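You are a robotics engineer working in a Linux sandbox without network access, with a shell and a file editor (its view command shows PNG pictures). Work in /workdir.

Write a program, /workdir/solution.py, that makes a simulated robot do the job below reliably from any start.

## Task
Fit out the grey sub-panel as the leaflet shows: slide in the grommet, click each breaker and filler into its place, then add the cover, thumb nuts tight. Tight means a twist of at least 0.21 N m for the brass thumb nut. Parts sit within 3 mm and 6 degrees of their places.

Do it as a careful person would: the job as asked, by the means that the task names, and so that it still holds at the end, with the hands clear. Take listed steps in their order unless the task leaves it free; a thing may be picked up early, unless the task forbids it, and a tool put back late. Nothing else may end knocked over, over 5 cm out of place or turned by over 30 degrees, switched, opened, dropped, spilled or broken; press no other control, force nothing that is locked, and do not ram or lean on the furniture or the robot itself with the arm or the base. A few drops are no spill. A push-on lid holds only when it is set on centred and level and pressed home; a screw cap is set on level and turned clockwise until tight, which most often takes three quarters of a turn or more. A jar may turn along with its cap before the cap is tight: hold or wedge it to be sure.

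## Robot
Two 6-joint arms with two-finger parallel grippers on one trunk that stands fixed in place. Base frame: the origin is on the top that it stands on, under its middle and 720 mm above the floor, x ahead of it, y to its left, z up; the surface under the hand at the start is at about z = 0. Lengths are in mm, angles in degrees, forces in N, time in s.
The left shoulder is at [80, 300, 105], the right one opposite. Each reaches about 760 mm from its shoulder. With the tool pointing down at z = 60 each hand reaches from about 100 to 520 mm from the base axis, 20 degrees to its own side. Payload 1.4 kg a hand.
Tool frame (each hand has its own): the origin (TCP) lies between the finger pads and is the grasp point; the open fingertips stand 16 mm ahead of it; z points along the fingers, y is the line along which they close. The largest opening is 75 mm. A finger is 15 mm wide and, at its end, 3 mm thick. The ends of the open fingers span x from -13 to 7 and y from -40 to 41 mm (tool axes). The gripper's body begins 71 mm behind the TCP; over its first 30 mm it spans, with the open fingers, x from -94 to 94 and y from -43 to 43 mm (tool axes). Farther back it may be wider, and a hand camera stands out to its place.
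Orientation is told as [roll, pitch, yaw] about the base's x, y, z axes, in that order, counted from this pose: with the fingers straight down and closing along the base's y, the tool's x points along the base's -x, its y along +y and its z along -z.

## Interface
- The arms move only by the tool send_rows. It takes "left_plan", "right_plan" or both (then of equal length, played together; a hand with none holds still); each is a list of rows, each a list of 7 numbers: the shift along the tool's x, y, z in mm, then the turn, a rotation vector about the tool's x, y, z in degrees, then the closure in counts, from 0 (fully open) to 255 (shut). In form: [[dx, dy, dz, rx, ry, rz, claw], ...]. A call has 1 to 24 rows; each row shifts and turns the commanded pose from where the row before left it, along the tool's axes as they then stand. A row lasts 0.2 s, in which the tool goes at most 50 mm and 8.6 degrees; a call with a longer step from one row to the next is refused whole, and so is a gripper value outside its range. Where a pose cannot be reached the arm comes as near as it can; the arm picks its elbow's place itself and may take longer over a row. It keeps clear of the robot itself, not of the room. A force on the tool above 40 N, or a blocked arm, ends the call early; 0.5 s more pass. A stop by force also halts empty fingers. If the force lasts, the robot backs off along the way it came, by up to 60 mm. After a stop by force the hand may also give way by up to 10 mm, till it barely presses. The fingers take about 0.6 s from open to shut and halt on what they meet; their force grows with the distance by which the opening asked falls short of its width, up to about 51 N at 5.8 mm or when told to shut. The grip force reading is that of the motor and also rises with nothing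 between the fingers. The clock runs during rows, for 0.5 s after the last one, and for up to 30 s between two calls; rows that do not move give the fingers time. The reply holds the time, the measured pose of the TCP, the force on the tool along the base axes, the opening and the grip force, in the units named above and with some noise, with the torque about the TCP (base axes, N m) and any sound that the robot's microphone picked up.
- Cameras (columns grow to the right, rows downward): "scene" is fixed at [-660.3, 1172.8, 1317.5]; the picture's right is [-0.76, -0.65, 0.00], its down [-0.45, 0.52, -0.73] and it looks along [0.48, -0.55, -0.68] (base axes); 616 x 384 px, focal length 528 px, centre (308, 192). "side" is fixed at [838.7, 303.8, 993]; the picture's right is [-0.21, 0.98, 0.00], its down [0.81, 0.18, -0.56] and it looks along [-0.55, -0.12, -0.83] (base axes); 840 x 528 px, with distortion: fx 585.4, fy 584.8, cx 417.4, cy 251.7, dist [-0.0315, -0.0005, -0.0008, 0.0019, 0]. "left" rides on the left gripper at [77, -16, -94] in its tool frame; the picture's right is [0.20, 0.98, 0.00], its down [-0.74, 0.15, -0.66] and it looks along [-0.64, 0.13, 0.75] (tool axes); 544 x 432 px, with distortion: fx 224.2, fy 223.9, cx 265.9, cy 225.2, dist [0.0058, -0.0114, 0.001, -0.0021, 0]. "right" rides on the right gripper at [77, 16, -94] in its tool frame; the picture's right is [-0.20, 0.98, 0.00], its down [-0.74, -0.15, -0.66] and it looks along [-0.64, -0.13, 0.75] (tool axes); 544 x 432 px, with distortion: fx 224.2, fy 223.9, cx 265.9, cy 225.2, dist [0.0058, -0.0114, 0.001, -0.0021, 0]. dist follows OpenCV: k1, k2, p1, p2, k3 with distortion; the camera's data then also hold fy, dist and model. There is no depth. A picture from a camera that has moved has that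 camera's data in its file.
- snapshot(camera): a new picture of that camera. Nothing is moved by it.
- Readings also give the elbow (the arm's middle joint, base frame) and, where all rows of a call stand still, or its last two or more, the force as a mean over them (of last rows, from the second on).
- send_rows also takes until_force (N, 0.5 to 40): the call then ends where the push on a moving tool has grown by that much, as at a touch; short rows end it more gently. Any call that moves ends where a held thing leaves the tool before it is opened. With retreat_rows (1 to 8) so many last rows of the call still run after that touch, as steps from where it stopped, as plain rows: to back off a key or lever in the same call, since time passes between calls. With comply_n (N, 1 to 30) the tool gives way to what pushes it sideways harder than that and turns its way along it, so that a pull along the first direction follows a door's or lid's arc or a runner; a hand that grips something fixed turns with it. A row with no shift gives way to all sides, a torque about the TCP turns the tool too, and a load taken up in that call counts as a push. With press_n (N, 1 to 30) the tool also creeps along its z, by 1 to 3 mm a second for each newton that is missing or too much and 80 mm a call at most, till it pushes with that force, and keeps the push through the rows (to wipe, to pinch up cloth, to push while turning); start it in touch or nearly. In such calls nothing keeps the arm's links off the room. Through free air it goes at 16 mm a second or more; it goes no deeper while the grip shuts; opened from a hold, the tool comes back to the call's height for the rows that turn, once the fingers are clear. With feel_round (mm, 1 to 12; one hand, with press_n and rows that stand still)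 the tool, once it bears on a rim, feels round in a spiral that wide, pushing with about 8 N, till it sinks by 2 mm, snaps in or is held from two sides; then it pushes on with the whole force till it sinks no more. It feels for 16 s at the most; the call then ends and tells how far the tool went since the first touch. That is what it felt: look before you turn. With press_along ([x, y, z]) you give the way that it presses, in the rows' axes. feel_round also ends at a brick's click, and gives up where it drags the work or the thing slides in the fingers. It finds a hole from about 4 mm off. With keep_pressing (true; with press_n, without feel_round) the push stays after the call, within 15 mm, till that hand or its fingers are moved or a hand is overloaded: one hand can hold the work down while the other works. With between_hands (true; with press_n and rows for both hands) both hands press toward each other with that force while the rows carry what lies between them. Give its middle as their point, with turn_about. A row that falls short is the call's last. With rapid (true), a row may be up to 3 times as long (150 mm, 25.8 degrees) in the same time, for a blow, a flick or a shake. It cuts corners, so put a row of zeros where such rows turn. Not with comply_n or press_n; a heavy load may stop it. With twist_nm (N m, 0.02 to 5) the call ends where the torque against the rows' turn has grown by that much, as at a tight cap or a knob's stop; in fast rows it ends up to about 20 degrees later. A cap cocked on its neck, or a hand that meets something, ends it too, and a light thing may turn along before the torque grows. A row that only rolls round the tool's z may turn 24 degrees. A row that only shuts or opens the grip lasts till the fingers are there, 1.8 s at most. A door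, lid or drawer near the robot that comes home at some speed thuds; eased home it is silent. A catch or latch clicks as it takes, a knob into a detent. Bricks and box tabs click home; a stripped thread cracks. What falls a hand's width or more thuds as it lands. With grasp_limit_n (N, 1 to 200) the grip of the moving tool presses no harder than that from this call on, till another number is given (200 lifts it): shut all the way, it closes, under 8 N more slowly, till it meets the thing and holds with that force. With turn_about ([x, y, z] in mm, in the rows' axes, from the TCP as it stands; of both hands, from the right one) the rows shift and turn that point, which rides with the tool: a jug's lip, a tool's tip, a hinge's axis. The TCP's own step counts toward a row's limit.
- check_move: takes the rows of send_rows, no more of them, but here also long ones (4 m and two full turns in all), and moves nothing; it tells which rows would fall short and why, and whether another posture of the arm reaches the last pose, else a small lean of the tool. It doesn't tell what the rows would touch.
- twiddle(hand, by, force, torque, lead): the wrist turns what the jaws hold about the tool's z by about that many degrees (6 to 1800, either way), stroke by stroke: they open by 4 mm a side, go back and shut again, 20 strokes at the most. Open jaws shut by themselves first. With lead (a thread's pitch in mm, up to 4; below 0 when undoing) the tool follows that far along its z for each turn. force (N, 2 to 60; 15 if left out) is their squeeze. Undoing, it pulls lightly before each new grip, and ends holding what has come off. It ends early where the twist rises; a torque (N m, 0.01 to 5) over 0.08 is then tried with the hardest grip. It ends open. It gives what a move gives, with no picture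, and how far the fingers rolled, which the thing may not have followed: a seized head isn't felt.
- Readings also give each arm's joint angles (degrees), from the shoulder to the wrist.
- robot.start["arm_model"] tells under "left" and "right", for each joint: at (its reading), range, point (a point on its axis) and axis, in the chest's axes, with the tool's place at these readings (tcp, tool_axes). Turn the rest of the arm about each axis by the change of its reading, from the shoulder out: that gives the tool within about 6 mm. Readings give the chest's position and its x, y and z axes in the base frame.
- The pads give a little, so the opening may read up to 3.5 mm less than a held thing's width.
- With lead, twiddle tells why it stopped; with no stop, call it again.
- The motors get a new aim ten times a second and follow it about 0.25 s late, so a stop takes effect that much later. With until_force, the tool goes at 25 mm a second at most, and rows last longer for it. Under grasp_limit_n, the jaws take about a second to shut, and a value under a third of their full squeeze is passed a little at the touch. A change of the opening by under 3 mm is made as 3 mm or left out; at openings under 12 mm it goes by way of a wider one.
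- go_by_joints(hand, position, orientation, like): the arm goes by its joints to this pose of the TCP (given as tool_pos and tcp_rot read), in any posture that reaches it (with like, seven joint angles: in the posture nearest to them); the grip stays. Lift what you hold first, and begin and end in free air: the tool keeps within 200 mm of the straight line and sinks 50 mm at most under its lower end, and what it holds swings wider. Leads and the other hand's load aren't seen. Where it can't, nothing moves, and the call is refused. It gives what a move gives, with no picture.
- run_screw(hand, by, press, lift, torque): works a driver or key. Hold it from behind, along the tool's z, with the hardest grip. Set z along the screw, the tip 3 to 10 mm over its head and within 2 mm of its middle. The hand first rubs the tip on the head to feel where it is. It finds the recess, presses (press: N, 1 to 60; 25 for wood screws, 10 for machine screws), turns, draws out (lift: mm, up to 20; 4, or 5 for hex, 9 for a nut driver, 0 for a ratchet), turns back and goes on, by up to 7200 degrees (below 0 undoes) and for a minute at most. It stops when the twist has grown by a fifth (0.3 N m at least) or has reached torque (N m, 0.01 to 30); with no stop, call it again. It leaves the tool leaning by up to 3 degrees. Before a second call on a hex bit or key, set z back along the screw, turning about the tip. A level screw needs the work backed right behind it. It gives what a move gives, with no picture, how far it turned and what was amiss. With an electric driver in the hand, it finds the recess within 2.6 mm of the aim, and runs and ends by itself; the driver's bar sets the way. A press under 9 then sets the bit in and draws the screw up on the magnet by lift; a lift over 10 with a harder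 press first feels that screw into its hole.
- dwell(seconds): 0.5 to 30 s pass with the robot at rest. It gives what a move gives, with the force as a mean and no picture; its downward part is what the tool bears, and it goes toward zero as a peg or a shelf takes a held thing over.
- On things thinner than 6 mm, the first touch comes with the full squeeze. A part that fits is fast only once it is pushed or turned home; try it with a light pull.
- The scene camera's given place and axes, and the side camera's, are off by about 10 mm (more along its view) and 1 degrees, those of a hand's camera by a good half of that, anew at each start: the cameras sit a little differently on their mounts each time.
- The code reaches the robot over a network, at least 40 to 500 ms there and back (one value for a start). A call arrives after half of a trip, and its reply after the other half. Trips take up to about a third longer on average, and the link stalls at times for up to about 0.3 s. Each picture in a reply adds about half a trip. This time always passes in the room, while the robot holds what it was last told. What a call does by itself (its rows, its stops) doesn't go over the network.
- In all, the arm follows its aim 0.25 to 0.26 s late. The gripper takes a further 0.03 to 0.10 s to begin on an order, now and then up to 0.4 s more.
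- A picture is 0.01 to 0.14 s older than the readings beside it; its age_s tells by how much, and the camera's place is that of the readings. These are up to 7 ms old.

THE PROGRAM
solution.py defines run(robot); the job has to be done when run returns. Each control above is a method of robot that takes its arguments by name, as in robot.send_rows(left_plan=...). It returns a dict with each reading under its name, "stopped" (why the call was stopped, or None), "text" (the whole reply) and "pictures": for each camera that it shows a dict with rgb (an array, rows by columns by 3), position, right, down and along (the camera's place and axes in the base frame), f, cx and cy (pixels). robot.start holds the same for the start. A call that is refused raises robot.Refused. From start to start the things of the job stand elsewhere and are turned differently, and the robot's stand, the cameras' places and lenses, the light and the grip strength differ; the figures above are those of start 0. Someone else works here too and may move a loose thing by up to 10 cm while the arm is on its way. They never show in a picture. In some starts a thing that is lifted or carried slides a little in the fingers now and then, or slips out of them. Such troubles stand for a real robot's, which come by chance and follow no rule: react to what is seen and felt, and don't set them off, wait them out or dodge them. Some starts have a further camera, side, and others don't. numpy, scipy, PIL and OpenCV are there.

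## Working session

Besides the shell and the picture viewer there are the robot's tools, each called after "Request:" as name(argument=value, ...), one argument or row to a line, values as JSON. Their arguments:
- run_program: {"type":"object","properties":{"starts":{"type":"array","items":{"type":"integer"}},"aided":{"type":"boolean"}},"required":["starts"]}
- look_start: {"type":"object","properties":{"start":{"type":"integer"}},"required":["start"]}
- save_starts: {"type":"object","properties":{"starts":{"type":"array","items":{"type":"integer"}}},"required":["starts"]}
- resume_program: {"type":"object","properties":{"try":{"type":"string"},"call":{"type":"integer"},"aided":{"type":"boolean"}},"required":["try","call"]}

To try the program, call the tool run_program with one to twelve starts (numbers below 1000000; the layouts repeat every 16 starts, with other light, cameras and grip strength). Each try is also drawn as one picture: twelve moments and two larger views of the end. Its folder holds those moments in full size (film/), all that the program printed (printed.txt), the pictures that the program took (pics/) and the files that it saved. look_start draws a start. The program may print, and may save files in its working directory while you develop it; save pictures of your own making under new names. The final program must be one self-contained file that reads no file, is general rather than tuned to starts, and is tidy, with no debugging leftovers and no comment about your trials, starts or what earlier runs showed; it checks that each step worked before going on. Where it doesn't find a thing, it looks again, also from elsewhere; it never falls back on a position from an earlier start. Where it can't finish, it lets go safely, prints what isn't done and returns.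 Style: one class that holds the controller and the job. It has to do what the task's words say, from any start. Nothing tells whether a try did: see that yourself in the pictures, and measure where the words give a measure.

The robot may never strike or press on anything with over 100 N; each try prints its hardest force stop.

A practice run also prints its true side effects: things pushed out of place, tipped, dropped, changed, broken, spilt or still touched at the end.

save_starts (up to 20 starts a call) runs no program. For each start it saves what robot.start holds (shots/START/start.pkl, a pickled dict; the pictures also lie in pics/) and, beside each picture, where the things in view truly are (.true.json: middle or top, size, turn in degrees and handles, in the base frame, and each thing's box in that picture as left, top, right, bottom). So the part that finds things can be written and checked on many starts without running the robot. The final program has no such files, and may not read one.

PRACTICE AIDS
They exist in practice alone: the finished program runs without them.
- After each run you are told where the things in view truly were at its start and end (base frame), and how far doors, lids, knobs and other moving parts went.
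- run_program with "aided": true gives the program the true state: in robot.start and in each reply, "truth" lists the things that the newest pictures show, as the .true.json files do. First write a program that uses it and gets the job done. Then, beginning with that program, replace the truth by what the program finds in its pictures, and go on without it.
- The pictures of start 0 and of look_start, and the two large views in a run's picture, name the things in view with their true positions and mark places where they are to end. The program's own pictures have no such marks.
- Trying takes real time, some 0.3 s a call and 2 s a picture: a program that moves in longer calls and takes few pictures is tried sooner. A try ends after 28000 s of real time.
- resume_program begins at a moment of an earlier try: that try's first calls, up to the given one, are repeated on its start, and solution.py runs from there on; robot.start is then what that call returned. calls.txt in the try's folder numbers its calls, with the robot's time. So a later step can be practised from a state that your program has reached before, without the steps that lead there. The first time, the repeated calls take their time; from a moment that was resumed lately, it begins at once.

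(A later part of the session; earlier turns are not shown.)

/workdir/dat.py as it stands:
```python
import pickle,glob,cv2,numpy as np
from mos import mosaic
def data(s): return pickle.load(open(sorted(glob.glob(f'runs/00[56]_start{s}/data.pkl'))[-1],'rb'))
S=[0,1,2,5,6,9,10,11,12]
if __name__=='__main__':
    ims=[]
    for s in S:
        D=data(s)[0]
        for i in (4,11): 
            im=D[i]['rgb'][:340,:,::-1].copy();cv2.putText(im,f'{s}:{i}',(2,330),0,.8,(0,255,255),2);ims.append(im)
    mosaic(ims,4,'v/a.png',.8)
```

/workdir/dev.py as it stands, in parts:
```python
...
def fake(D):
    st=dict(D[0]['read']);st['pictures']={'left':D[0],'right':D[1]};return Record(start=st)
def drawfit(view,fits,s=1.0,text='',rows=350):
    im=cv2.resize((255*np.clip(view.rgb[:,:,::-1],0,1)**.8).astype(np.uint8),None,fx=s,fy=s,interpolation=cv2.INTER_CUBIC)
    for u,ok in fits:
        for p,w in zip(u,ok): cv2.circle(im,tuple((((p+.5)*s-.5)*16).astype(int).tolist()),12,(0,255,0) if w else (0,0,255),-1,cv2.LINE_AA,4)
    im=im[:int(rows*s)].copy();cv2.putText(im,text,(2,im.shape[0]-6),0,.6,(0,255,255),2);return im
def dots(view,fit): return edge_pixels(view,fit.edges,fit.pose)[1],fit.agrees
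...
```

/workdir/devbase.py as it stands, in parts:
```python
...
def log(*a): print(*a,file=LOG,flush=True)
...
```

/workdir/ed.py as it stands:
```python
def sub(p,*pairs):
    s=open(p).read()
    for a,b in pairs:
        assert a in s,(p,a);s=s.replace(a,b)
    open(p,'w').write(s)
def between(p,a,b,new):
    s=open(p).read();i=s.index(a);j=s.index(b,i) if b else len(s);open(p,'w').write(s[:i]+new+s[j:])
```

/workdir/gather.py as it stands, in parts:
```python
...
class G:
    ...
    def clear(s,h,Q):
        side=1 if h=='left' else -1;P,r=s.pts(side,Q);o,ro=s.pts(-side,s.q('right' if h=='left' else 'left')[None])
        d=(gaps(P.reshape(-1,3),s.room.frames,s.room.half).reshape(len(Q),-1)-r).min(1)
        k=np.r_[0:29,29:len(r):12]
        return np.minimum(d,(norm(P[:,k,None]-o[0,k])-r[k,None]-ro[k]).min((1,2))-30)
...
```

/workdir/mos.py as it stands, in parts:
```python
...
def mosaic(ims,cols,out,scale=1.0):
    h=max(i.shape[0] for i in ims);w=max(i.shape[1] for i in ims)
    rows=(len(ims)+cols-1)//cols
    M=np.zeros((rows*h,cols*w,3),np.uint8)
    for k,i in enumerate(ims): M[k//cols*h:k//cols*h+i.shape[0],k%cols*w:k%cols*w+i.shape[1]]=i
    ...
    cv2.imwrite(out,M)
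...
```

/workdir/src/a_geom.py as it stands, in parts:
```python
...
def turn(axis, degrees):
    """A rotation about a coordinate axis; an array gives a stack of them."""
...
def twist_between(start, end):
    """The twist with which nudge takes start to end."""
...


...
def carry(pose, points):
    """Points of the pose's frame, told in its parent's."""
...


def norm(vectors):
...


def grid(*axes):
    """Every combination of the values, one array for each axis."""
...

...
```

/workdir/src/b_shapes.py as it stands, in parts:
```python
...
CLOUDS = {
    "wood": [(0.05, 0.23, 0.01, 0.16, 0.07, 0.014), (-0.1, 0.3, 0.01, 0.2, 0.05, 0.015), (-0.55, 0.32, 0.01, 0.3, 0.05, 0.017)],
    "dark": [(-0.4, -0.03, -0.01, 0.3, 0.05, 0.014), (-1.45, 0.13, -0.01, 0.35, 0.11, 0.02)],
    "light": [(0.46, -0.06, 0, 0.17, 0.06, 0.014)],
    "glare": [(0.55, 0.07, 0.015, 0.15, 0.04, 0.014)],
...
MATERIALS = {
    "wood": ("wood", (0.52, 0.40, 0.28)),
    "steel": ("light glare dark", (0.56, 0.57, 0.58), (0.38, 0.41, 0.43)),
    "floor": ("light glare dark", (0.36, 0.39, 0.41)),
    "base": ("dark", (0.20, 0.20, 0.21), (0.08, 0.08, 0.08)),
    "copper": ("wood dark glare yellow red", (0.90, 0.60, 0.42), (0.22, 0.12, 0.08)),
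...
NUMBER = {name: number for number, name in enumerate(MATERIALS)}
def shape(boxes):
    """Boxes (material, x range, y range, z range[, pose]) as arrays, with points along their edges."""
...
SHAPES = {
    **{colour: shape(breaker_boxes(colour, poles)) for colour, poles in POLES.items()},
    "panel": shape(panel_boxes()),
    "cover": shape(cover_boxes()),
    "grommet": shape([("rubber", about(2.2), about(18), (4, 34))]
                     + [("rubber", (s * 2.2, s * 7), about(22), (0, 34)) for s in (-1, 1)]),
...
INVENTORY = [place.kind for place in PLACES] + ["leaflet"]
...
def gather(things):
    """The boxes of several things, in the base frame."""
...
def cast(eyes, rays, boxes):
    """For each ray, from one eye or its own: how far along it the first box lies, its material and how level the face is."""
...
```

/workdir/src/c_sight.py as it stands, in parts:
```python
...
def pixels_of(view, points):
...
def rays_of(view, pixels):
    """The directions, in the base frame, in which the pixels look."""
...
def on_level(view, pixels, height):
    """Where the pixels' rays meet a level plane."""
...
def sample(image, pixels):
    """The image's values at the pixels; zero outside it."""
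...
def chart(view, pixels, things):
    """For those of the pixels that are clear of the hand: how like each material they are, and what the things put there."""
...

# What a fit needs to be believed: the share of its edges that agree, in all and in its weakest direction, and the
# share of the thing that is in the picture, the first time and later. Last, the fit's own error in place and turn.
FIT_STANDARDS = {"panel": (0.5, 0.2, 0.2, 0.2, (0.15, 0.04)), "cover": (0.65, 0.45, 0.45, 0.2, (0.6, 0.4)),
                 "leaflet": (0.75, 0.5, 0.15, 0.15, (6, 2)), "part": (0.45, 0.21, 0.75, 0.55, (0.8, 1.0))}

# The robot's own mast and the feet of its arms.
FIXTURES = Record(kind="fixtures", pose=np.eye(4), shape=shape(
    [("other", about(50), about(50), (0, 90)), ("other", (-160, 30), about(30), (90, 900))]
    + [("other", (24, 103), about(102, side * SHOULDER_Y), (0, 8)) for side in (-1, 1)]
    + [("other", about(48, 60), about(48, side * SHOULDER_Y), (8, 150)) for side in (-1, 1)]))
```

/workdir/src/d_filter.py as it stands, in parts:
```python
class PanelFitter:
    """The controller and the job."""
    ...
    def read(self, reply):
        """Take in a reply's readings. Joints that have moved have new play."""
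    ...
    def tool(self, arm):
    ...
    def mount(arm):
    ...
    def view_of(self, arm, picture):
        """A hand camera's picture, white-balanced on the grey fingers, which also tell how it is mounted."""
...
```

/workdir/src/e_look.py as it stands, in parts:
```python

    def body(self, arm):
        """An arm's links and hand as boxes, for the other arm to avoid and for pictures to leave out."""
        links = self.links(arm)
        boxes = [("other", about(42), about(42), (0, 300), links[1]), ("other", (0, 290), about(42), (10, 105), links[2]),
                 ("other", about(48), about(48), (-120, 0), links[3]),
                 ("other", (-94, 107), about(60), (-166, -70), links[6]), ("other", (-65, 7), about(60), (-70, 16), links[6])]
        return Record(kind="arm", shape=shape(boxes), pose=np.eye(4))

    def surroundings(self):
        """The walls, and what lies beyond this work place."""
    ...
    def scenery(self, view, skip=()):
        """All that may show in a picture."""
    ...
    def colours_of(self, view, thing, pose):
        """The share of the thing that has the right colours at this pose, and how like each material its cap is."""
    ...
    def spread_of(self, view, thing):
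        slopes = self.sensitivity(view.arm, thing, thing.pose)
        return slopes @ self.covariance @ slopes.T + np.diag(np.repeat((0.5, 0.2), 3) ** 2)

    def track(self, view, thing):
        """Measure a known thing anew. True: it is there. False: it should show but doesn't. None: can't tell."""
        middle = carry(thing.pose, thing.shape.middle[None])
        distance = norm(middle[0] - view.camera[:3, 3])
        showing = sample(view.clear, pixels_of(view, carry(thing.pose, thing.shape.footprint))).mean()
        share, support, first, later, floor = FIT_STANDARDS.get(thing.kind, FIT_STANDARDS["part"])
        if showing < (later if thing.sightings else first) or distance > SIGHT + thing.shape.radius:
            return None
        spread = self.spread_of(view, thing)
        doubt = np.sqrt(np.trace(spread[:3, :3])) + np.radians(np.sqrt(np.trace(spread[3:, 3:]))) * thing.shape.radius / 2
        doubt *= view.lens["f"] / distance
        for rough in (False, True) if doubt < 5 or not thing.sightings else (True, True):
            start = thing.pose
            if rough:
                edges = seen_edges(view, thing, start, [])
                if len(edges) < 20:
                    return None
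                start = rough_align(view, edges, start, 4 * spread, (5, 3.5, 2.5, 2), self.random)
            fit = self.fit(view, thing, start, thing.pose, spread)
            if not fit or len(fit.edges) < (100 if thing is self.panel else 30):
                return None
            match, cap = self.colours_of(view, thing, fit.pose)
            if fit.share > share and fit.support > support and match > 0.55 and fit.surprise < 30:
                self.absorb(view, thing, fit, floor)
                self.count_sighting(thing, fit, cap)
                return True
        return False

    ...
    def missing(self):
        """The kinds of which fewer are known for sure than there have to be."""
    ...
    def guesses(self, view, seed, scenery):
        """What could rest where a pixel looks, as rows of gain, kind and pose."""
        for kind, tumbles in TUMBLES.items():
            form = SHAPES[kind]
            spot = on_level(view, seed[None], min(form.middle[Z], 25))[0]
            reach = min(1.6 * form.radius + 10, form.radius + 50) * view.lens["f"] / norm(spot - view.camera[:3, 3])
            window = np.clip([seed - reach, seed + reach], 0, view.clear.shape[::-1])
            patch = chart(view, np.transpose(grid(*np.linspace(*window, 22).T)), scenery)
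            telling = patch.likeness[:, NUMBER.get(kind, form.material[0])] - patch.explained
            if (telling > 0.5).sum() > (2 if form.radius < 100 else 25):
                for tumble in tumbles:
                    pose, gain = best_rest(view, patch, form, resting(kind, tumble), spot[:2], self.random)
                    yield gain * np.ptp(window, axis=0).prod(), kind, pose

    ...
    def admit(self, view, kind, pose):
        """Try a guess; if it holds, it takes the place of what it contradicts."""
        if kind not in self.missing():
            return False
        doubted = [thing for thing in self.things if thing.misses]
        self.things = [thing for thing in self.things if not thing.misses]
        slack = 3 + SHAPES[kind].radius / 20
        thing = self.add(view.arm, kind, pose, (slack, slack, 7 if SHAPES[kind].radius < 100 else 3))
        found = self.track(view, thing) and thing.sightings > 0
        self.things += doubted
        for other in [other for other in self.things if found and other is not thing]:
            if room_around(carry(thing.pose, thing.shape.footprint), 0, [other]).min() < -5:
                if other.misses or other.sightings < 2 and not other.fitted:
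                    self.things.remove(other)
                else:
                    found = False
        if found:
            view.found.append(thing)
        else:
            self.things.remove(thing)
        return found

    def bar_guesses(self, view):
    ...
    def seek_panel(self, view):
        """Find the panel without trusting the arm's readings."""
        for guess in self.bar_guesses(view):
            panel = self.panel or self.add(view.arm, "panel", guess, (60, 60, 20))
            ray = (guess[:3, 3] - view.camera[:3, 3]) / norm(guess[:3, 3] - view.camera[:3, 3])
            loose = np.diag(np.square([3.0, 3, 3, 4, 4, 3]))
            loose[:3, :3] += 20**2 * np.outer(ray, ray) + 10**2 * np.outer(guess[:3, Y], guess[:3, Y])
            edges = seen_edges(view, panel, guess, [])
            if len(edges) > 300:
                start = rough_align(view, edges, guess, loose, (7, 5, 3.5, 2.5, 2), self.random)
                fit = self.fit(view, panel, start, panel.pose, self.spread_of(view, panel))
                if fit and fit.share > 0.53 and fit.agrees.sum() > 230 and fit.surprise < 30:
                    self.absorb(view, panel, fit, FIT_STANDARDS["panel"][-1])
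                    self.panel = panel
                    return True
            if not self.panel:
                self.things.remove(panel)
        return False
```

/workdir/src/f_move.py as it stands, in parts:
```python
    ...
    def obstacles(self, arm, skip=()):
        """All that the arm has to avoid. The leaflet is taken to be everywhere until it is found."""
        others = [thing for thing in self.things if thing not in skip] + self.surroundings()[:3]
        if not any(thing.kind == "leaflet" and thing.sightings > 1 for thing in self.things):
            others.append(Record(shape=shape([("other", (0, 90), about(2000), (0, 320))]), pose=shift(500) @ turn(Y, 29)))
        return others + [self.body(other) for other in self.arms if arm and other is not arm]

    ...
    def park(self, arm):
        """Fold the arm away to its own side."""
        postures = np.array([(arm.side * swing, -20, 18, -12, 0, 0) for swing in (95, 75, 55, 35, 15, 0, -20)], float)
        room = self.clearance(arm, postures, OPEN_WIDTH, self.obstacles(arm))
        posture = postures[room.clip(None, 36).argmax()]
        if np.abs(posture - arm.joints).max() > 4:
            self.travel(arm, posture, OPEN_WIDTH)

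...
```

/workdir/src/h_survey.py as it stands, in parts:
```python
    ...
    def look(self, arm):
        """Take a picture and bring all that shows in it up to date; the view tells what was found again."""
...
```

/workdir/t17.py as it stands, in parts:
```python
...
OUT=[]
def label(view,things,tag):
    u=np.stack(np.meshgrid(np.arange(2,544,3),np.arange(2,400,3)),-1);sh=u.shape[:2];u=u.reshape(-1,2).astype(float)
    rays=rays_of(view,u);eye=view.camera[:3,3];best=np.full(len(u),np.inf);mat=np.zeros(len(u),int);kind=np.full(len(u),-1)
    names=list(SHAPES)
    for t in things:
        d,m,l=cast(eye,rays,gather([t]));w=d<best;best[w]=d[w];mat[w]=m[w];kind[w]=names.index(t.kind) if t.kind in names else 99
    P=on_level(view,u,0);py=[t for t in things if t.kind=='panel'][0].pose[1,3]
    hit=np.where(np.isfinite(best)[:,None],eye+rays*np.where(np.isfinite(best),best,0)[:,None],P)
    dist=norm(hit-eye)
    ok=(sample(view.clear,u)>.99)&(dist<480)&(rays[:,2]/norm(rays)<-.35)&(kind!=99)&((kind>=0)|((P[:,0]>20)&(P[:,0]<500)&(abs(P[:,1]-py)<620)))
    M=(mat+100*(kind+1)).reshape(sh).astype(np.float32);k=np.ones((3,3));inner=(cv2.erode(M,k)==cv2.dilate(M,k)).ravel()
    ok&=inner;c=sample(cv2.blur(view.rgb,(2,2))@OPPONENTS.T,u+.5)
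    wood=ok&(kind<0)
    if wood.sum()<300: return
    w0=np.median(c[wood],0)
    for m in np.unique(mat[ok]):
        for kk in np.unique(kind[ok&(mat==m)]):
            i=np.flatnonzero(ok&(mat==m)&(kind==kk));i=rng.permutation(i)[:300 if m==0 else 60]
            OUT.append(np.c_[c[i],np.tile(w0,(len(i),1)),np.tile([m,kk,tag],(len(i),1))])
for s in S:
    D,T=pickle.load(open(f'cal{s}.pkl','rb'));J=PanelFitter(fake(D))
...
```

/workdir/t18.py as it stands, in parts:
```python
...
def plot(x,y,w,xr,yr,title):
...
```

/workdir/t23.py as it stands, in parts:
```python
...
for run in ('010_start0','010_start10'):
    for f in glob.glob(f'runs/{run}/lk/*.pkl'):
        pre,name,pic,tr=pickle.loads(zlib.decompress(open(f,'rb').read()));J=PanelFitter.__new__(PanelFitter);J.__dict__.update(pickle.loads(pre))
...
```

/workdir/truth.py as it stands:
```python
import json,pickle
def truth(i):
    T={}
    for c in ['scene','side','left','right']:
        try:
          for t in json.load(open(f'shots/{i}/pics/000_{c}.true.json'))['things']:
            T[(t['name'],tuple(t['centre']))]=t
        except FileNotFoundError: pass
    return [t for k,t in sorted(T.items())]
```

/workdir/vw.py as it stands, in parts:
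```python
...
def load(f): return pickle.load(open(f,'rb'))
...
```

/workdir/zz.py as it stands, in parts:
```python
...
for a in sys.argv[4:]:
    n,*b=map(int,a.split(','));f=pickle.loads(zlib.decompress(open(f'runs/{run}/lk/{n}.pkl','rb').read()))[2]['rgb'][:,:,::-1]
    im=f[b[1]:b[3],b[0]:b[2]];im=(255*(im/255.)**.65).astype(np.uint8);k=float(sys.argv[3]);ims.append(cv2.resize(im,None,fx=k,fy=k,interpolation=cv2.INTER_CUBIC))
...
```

```bash
cd /workdir; export OMP_NUM_THREADS=1 OPENBLAS_NUM_THREADS=1; cat >> dev.py <<'E'
import zlib
def looks(run): return sorted(int(f.split('/')[-1][:-4]) for f in glob.glob(f'runs/{run}/lk/*.pkl'))
def state(run,n,kind='ck'):
    J=PanelFitter.__new__(PanelFitter);J.__dict__.update(pickle.load(open(f'runs/{run}/ck/{n}.pkl','rb')));return refresh(J)
def refresh(J):
    for t in J.things+[a.load for a in J.arms if a.load]: t.shape=SHAPES[t.kind]
    return J
def prelook(run,n):
    pre,name,pic,tr=pickle.loads(zlib.decompress(open(f'runs/{run}/lk/{n}.pkl','rb').read()));J=PanelFitter.__new__(PanelFitter);J.__dict__.update(pickle.loads(pre))
    J.robot=Record(snapshot=lambda camera:{'pictures':{name:pic}});return refresh(J),J.arms[name=='left'],pic
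def crop(v,c,text='',z=3,h=100,fits=()):
    im=drawfit(v,fits,z,rows=432);im=cv2.copyMakeBorder(im,h,h,h,h,0);c=(np.array(c)*z).astype(int).clip(0,(544*z,432*z))+h;im=im[c[1]-h:c[1]+h,c[0]-h:c[0]+h].copy()
    for i,t in enumerate(text.split('\n')): cv2.putText(im,t,(2,12+13*i),0,.42,(0,255,255))
    return im
E
cat > t25.py <<'E'
from dev import *
ims=[]
for a in sys.argv[1:]:
    run,x,y=a.split(':');P=np.array([[float(x),float(y),12]]);k=0
    for n in looks(run):
        J,arm,pic=prelook(run,n)
        if arm.panel_looks<3: continue
        cam=J.tool(arm)@J.mount(arm);v=Record(lens=pic,camera=cam);u=pixels_of(v,P)[0];d=norm(P[0]-cam[:3,3])
        if d>420 or not(0<u[0]<544 and 0<u[1]<340) or k>=8: continue
        ev=[];ad=J.admit;ft=J.fit;fs=[];last=[None]
        def fit(view,t,*a,**kw):
            f=ft(view,t,*a,**kw)
            if f and norm(carry(f.pose,t.shape.middle[None])[0]-P[0])<45 and t.kind not in('panel','cover'): last[0]=dots(view,f);ev.append('%s %.2f %.2f h%.1f s%.0f m%.2f'%(t.kind[:3],f.share,f.support,f.hold,f.surprise,J.colours_of(view,t,f.pose)[0]))
            return f
        J.fit=fit;v=J.look(arm)
        if sample(v.clear,u[None])[0]<1: continue
        k+=1;ims.append(crop(v,u,'%s %d d%.0f\n'%(run[9:],n,d)+'\n'.join(ev[-3:]),fits=[last[0]] if last[0] else []))
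    while len(ims)%8: ims.append(ims[0]*0)
mosaic(ims,8,'v/a.png')
E
python3 t25.py 011_start4:459:157 011_start4:425:397 011_start7:341:731 011_start14:211:-337 011_start11:420:264
```

```text
(no output)
```

View /workdir/v/a.png

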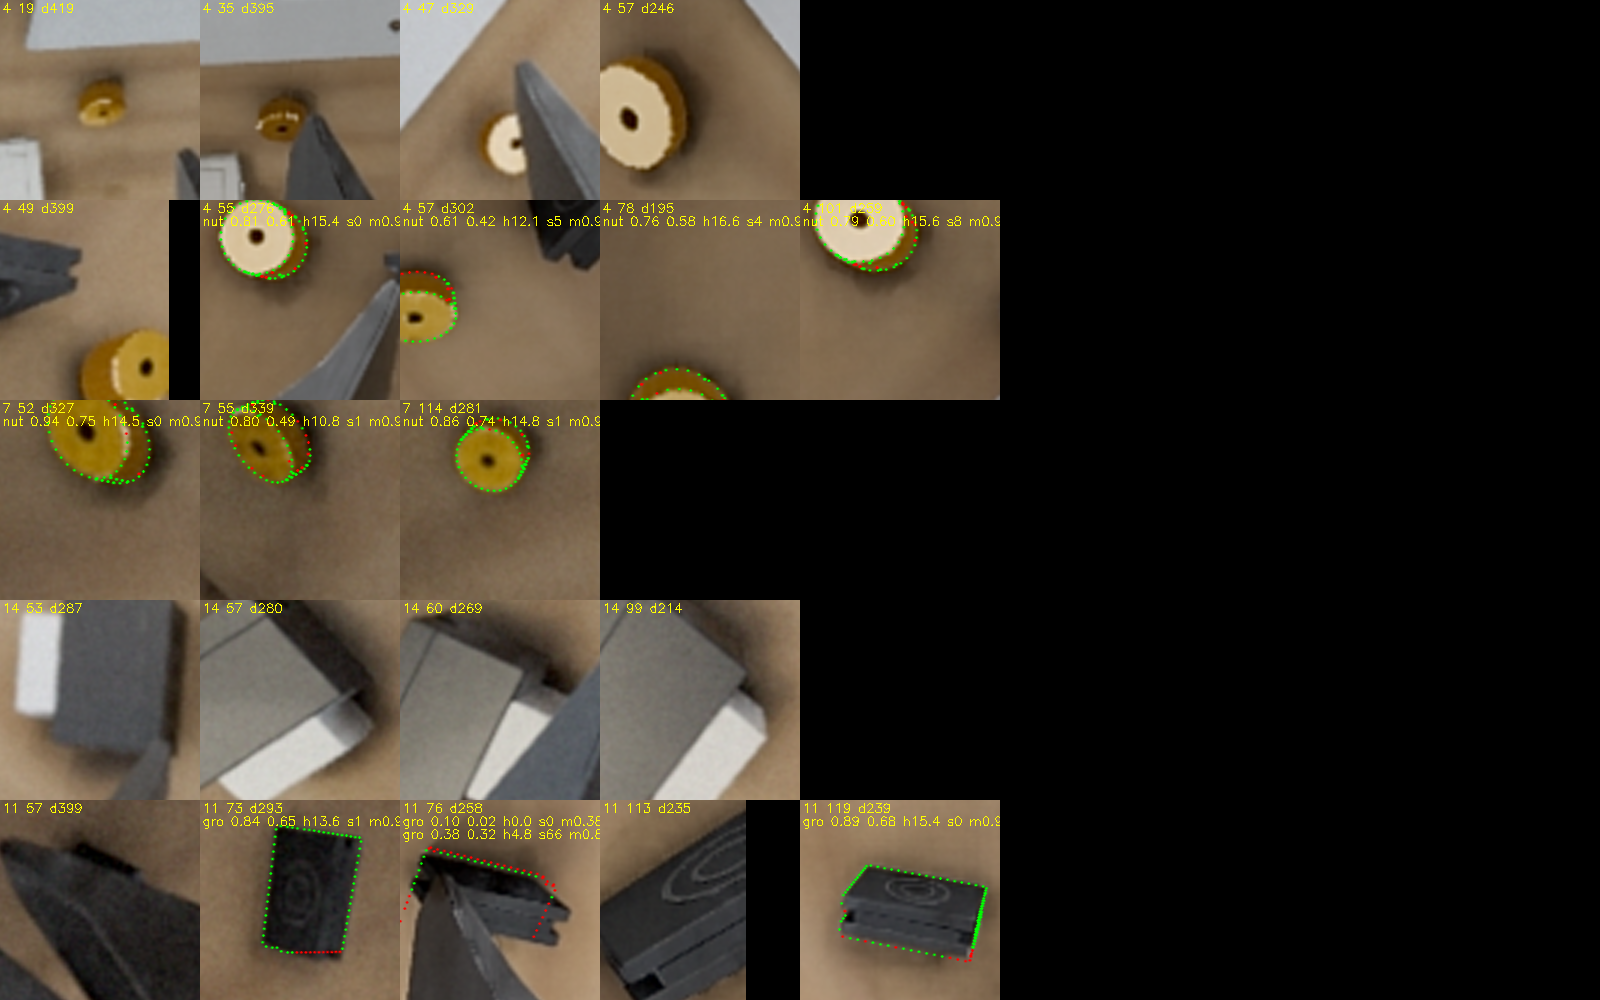

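```bash
cd /workdir; export OMP_NUM_THREADS=1 OPENBLAS_NUM_THREADS=1; cat > t26.py <<'E'
from dev import *
ims=[]
for a in sys.argv[1:]:
    run,n=a.split(':');J,arm,pic=prelook(run,int(n));gs=J.guesses;seeds=[]
    def guesses(view,seed,scenery):
        g=sorted(gs(view,seed,scenery),key=lambda g:-g[0]);seeds.append((seed,g[0][1][:3] if g and g[0][0]>0 else '-'));return g
    J.guesses=guesses;m=J.missing();v=J.look(arm);print(a,m,J.missing(),[(s.astype(int).tolist(),k) for s,k in seeds])
    px=np.transpose(grid(np.arange(0,544,2.),np.arange(0,432,2.)));c=chart(v,px,J.scenery(v)+J.surroundings());im=np.zeros((216,272,3),np.uint8);i=tuple((c.pixels//2).astype(int).T[::-1])
    im[i]=np.c_[(c.material==NUMBER['other'])*255,c.explained*200,(1-c.likeness[:,0])*255];im=cv2.resize(im,None,fx=2,fy=2,interpolation=0)[:350].copy()
    for s,k in seeds: cv2.putText(im,k,tuple(s.astype(int).tolist()),0,.6,(255,255,255),2)
    ims+=[drawfit(v,[],text=a),im]
mosaic(ims,4,'v/a.png',.7)
E
python3 t26.py 011_start4:57 011_start14:53 011_start14:57 011_start14:99; grep -n "look l" runs/011_start7/log.txt | tail -22 | cut -c1-130
```

```text
011_start4:57 ['white', 'grommet', 'nut'] ['white', 'leaflet', 'nut'] [([116, 88], 'lea'), ([76, 40], 'lea'), ([32, 12], 'lea'), ([132, 148], 'lea'), ([212, 68], 'lea')]
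011_start14:53 ['blue', 'yellow', 'white'] ['blue', 'yellow', 'white'] [([392, 252], 'blu'), ([184, 176], 'gro'), ([408, 280], 'blu'), ([304, 356], 'red'), ([200, 152], 'gro')]
011_start14:57 ['blue', 'yellow', 'white'] ['red', 'blue', 'yellow', 'white'] [([144, 64], 'red'), ([292, 204], 'blu'), ([348, 72], 'yel'), ([76, 252], 'nut'), ([96, 240], 'nut'), ([224, 364], 'gro'), ([92, 204], '-'), ([108, 220], '-')]
011_start14:99 ['blue', 'yellow', 'white', 'leaflet'] ['blue', 'yellow', 'white', 'leaflet'] [([196, 172], 'nut'), ([208, 152], 'nut'), ([204, 132], 'nut')]
52:  #52 look l pNone cov35:0.91/1.3 nut57:0.94/1.7 nut58:0.70/0.4
55:  #55 look l pNone nut58:0.81/1.3 nut57:0.80/1.5 gro60:0.69/1.0
58:  #58 look l pTrue pan4:0.68/1.2 blu12:0.83/0.3 blu47:0.89/0.4
61:  #61 look l pTrue pan4:0.70/1.2 blu12:0.65/0.4 yel10:0.85/0.7 whi5:0.90/0.4 gro61:0.62/3.9!
74:  #74 look l pNone gro60:0.86/1.8 cov35:0.92/0.9
77:  #77 look l pNone 
79:  #79 look l pNone lea46:0.77/1.5! lea71:0.96/5.8
82:  #82 look l pTrue pan4:0.69/1.1 blu47:0.62/0.5 lea46:1.00/0.7! cov35:0.54/0.5! cov72:0.63/9.3! cov73:0.63/8.1! cov74:0.63/8.2!
85:  #85 look l pTrue pan4:0.68/0.5 red29:0.81/0.4 blu47:0.55/0.1 lea46:1.00/0.7! lea71:0.94/1.8
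88:  #88 look l pTrue pan4:0.66/0.9 cov35:0.84/0.6
91:  #91 look l pNone cov35:0.99/1.0 gro60:0.83/1.1 nut58:0.57/0.1!
93:  #93 look l pTrue pan4:0.74/0.5 blu47:0.68/0.4 red29:0.57/0.4 lea71:1.00/2.6! lea46:1.00/0.2! whi5:0.80/0.6 blu12:0.86/0.7
95:  #95 look l pTrue pan4:0.75/0.7 blu47:0.95/0.3 red29:0.63/0.6 lea71:1.00/0.9 lea46:1.00/0.9
97:  #97 look l pNone yel27:0.77/0.6 yel10:0.89/0.5 whi5:0.73/0.2 yel69:0.77/1.3 blu79:0.83/1.7
99:  #99 look l pNone yel27:0.66/0.9 blu79:0.85/0.8 whi63:0.92/0.8
102:  #102 look l pNone red29:0.85/0.5 gre52:0.73/0.8 blu47:0.84/0.3 whi63:0.83/0.4
111:  #111 look l pNone gro60:0.60/1.0
114:  #114 look l pNone nut57:0.86/1.7 cov35:0.77/0.2
117:  #117 look l pTrue pan4:0.66/0.6 cov35:0.88/0.3
120:  #120 look l pNone blu12:0.83/0.3
123:  #123 look l pTrue pan4:0.62/0.5 blu47:0.57/0.2 lea46:0.97/0.3! lea71:1.00/0.1
126:  #126 look l pTrue pan4:0.66/0.9 cov35:0.91/0.3 lea71:1.00/2.1 gro60:0.88/1.2
```

View /workdir/v/a.png

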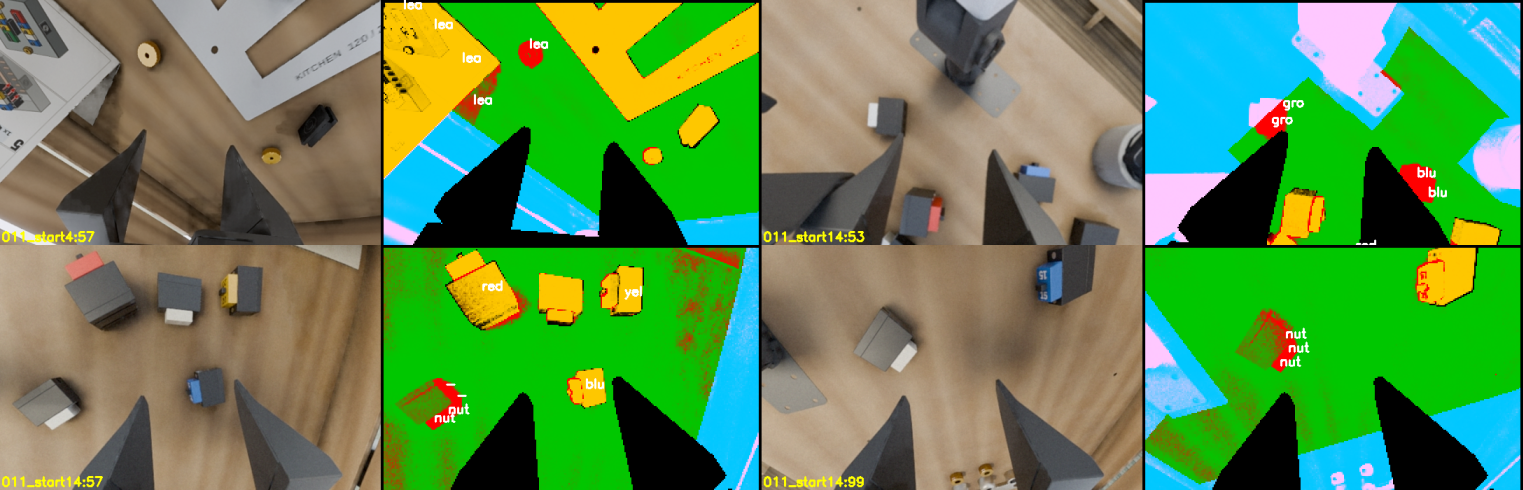

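```bash
cd /workdir; export OMP_NUM_THREADS=1 OPENBLAS_NUM_THREADS=1; cat > t27.py <<'E'
from dev import *
J,arm,pic=prelook('011_start14',53);v=J.view_of(arm,pic);print(arm.name,v.camera[:3,3],[a.joints for a in J.arms])
px=np.array([[100.,100],[150,170],[60,40]]);print(on_level(v,px,0))
for t in J.scenery(v)+J.surroundings():
    d=cast(v.camera[:3,3],rays_of(v,px),gather([t]))[0]
    if np.isfinite(d).any(): print(getattr(t,'kind','box'),d)
for n,p in ((57,(60,220)),(57,(140,60)),(99,(175,135)),(99,(40,280)),(57,(470,70))):
    J,arm,pic=prelook('011_start14',n);v=J.view_of(arm,pic);c=v.colour[p[1]-3:p[1]+4,p[0]-3:p[0]+4].mean((0,1));print(n,p,np.log((c[0]+.03)/(v.brightness+.03)),c[1:]/(c[0]+.05),arm.grey/arm.grey.mean())
E
python3 t27.py
cat > t17b.py <<'E'
exec(open('t17.py').read().split('for s in S:')[0].replace("for t in things:\n        d,m,l","for t in things:\n        d,m,l").replace("t.kind in names","getattr(t,'kind','') in names"))
for s in (1,2,3,4,5,6,7,8,9,11,13,14):
    run=f'011_start{s}';F=state(run,max(int(f.split('/')[-1][:-4]) for f in glob.glob(f'runs/{run}/ck/*.pkl')))
    F.things=[t for t in F.things if t.sightings>1 and not t.misses]
    for n in looks(run)[2:30]:
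        J,arm,pic=prelook(run,n)
        for a,b in zip(F.arms,J.arms): a.joints,a.width,a.grey=b.joints,b.width,b.grey
        arm=F.arms[arm.name=='left'];v=F.view_of(arm,pic);label(v,F.scenery(v)+[FIXTURES],s+200)
A=np.concatenate(OUT);np.save('pix2.npy',A);print(A.shape)
E
python3 t17b.py; cat > t28.py <<'E'
from dev import *
A=np.load('pix2.npy');names=list(MATERIALS);kinds=list(SHAPES)
L,o1,o2=A[:,:3].T;a=o1/(L+.05);b=o2/(L+.05);L0=A[:,3];a0=A[:,4]/(L0+.05);l=np.log((L+.03)/(L0+.03))
exec('def plot'+open('t18.py').read().split('def plot')[1].split('l=np.log')[0]);ims=[]
for t in np.unique(A[:,8]):
    w=A[:,8]==t;p=plot(a,l,w&(A[:,6]==0),(-.25,.5),(-1.6,.9),'%d a0 %.2f'%(t-200,np.median(a0[w])));q=plot(a,l,w&(A[:,6]==6),(-.25,.5),(-1.6,.9),'');p[...,2]=q[...,2];ims.append(p)
mosaic(ims,6,'v/a.png')
E
python3 t28.py
```

```text
left [ 177.02 -223.58  273.14] [array([ -0.38, -20.03,  17.64, -11.21,  -0.26,   0.17]), array([-62.32,  55.65, -59.79,  -9.49, -36.13,  94.78])]
[[ 205.11 -476.89    0.  ]
 [ 230.21 -374.72    0.  ]
 [ 181.14 -565.19    0.  ]]
arm [18.17 30.45 13.44]
57 (60, 220) -0.1464518701570656 [0.08 0.01] [1.   0.99 1.01]
57 (140, 60) -0.32513802389743895 [0.03 0.01] [1.   0.99 1.01]
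99 (175, 135) -0.1534935035058613 [0.08 0.01] [0.98 0.99 1.02]
99 (40, 280) 0.3024618972343788 [0.21 0.01] [0.98 0.99 1.02]
57 (470, 70) -0.2318110315252661 [0.48 0.02] [1.   0.99 1.01]
(250353, 9)
```

View /workdir/v/a.png

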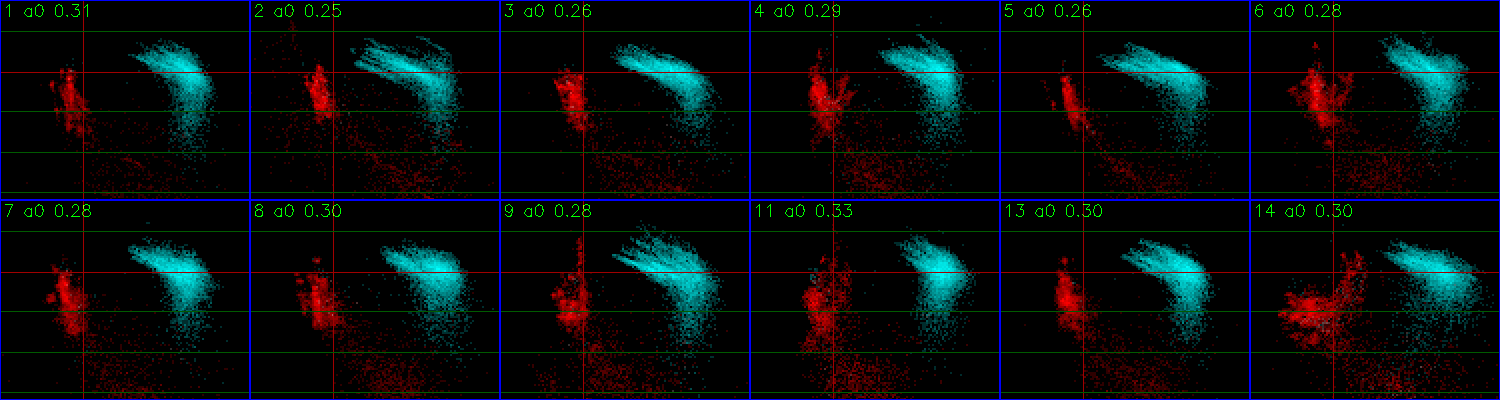

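```bash
cd /workdir; export OMP_NUM_THREADS=1 OPENBLAS_NUM_THREADS=1; python3 - <<'E'
from ed import *
between('src/b_shapes.py','    "wood": [(0.05','    "light": [(','''    "wood": [(0.2, 0.17, 0.01, 0.11, 0.05, 0.014), (0.05, 0.28, 0.01, 0.14, 0.06, 0.014), (-0.15, 0.35, 0.01, 0.18, 0.06, 0.015),
             (-0.5, 0.32, 0.01, 0.3, 0.055, 0.017)],
    "dark": [(-0.42, -0.03, -0.01, 0.3, 0.05, 0.014), (-0.15, 0.03, 0.005, 0.2, 0.05, 0.015), (-1.45, 0.13, -0.01, 0.35, 0.11, 0.02)],
''')
p='src/e_look.py'
sub(p,("np.diag(np.repeat((0.5, 0.2), 3) ** 2)","np.diag(np.repeat(np.maximum(standards(thing).floor, (1, 0.4)) / 2, 3) ** 2)"),
('''        share, support, first, later, floor = FIT_STANDARDS.get(thing.kind, FIT_STANDARDS["part"])
        if showing < (later if thing.sightings else first)''','''        needs = standards(thing)
        if showing < (needs.later if thing.sightings else needs.first)'''),
('fit.share > share and fit.support > support','fit.share > needs.share and fit.support > needs.support'),('fit, floor)','fit, needs.floor)'),
('FIT_STANDARDS["panel"][-1]','standards(panel).floor'),
('''                    yield gain * np.ptp(window, axis=0).prod(), kind, pose''','''                    rays = rays_of(view, seed + 3.0 * np.array([(0, 0), (0, 1), (0, -1), (1, 0), (-1, 0)]))
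                    if np.isfinite(cast(view.camera[:3, 3], rays, gather([Record(shape=form, pose=pose)]))[0]).any():
                        yield gain * np.ptp(window, axis=0).prod(), kind, pose'''),
('''        if found:
            view.found.append(thing)
''','''        if found:
            view.found.append(thing)
            alike = [other for other in self.things if other.kind == kind]
            if len(alike) > INVENTORY.count(kind):
                self.things.remove(max(alike, key=lambda other: (not other.fitted, other.misses, -other.sightings)))
'''),
('''    def body(self, arm):''','''    def body(self, arm, margin=0):'''),
('''        return Record(kind="arm", shape=shape(boxes), pose=np.eye(4))''','''        form = shape(boxes)
        form.half += margin
        return Record(kind="arm", shape=form, pose=np.eye(4))'''))
between('src/c_sight.py','# What a fit needs',"# The robot's own mast",'''def standards(thing):
    """What a fit needs to be believed: the share of its edges that agree, in all and in its weakest direction, and the
    share of the thing that is in the picture, the first time and later. Last, the fit's own error in place and turn."""
    values = {"panel": (0.5, 0.2, 0.2, 0.2, (0.15, 0.04)), "cover": (0.65, 0.45, 0.45, 0.2, (0.8, 0.5)),
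              "leaflet": (0.75, 0.5, 0.15, 0.15, (6, 2))}.get(thing.kind, (0.45, 0.21, 0.75, 0.55, (1.0, 1.0)))
    return Record(**dict(zip(("share", "support", "first", "later", "floor"), values)))


''')
sub('src/f_move.py',('self.body(other) for other','self.body(other, 15) for other'),('room.clip(None, 36).argmax()','room.clip(None, 24).round().argmax()'))
E
cat > t29.py <<'E'
# rejected tracks of things that are well confirmed in the final map
from dev import *
ims=[];N=0;why={}
for s in map(int,sys.argv[1:]):
    run=f'011_start{s}'
    for n in looks(run):
        J,arm,pic=prelook(run,n)
        if arm.panel_looks<3: continue
        ft=J.fit;tr=J.track;last=[None];J.discover=lambda v:None
        def fit(*a,**k):
            f=ft(*a,**k)
            if f and (not last[0] or f.share>last[0].share): last[0]=f
            return f
        def track(v,t):
            global N
            last[0]=None;r=tr(v,t);N+=r is not None
            if r is False and (t.sightings>1 or t.kind=='panel'):
                f=last[0];m=J.colours_of(v,t,f.pose)[0];d=dots(v,f)
                big=t.shape.radius>100
                ims.append(crop(v,d[0].mean(0),'%d:%d %s %.2f %.2f\ns%.0f m%.2f d%.1f'%(s,n,t.kind[:3],f.share,f.support,f.surprise,m,norm(twist_between(t.pose,f.pose)[:3])),z=1 if big else 2,fits=[d]))
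            return r
        J.fit=fit;J.track=track;J.look(arm)
print(N,len(ims));mosaic(ims[:40],8,'v/a.png')
E
python3 t29.py 2 3 4 5 7 9 11 13 14
```

```text
798 15
```

View /workdir/v/a.png

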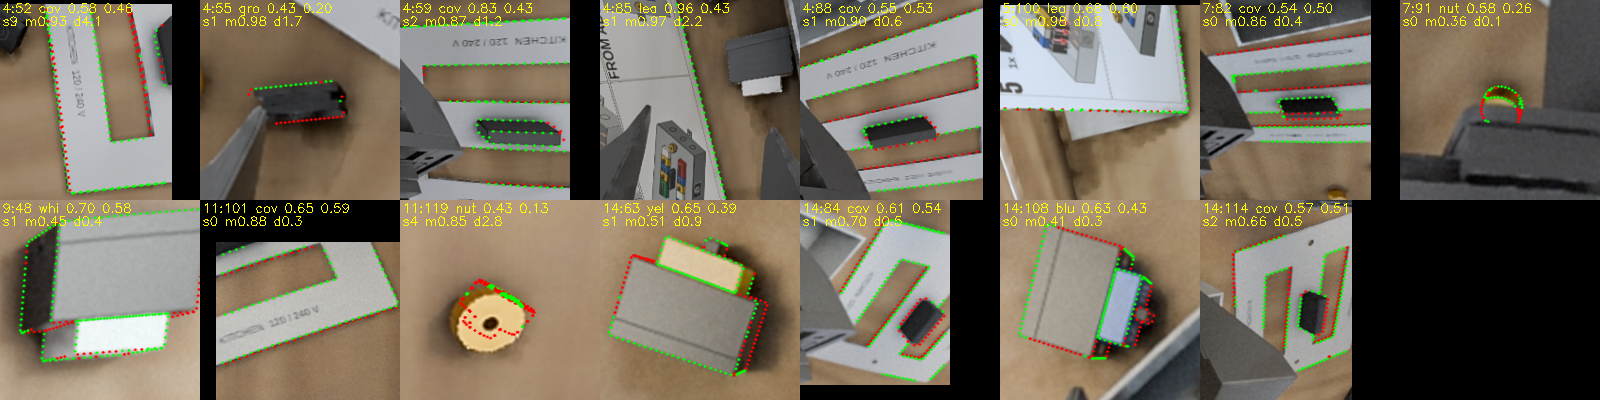

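```bash
cd /workdir; export OMP_NUM_THREADS=1 OPENBLAS_NUM_THREADS=1; cat > t30.py <<'E'
from dev import *
ims=[]
for a in sys.argv[1:]:
    run,n=a.split(':');J,arm,pic=prelook(run,int(n)) if run>'011' else (None,)*3
    if J is None:
        pre,name,pic,tr=pickle.loads(zlib.decompress(open(f'runs/{run}/lk/{n}.pkl','rb').read()));J=PanelFitter.__new__(PanelFitter);J.__dict__.update(pickle.loads(pre));arm=J.arms[name=='left']
    v=J.view_of(arm,pic);im=drawfit(v,[],rows=432,text=a);c,_=cv2.findContours(v.clear.astype(np.uint8),cv2.RETR_LIST,1);cv2.drawContours(im,c,-1,(0,0,255));ims.append(im[130:])
mosaic(ims,3,'v/a.png')
E
python3 t30.py 011_start7:91 011_start7:97 011_start14:57 010_start12:172 010_start12:133 $(for n in $(grep -B1 "load" runs/010_start0/log.txt | grep look | tail -1 | awk '{print substr($1,2)}'); do echo 010_start0:$n; done)
```

```text
(no output)
```

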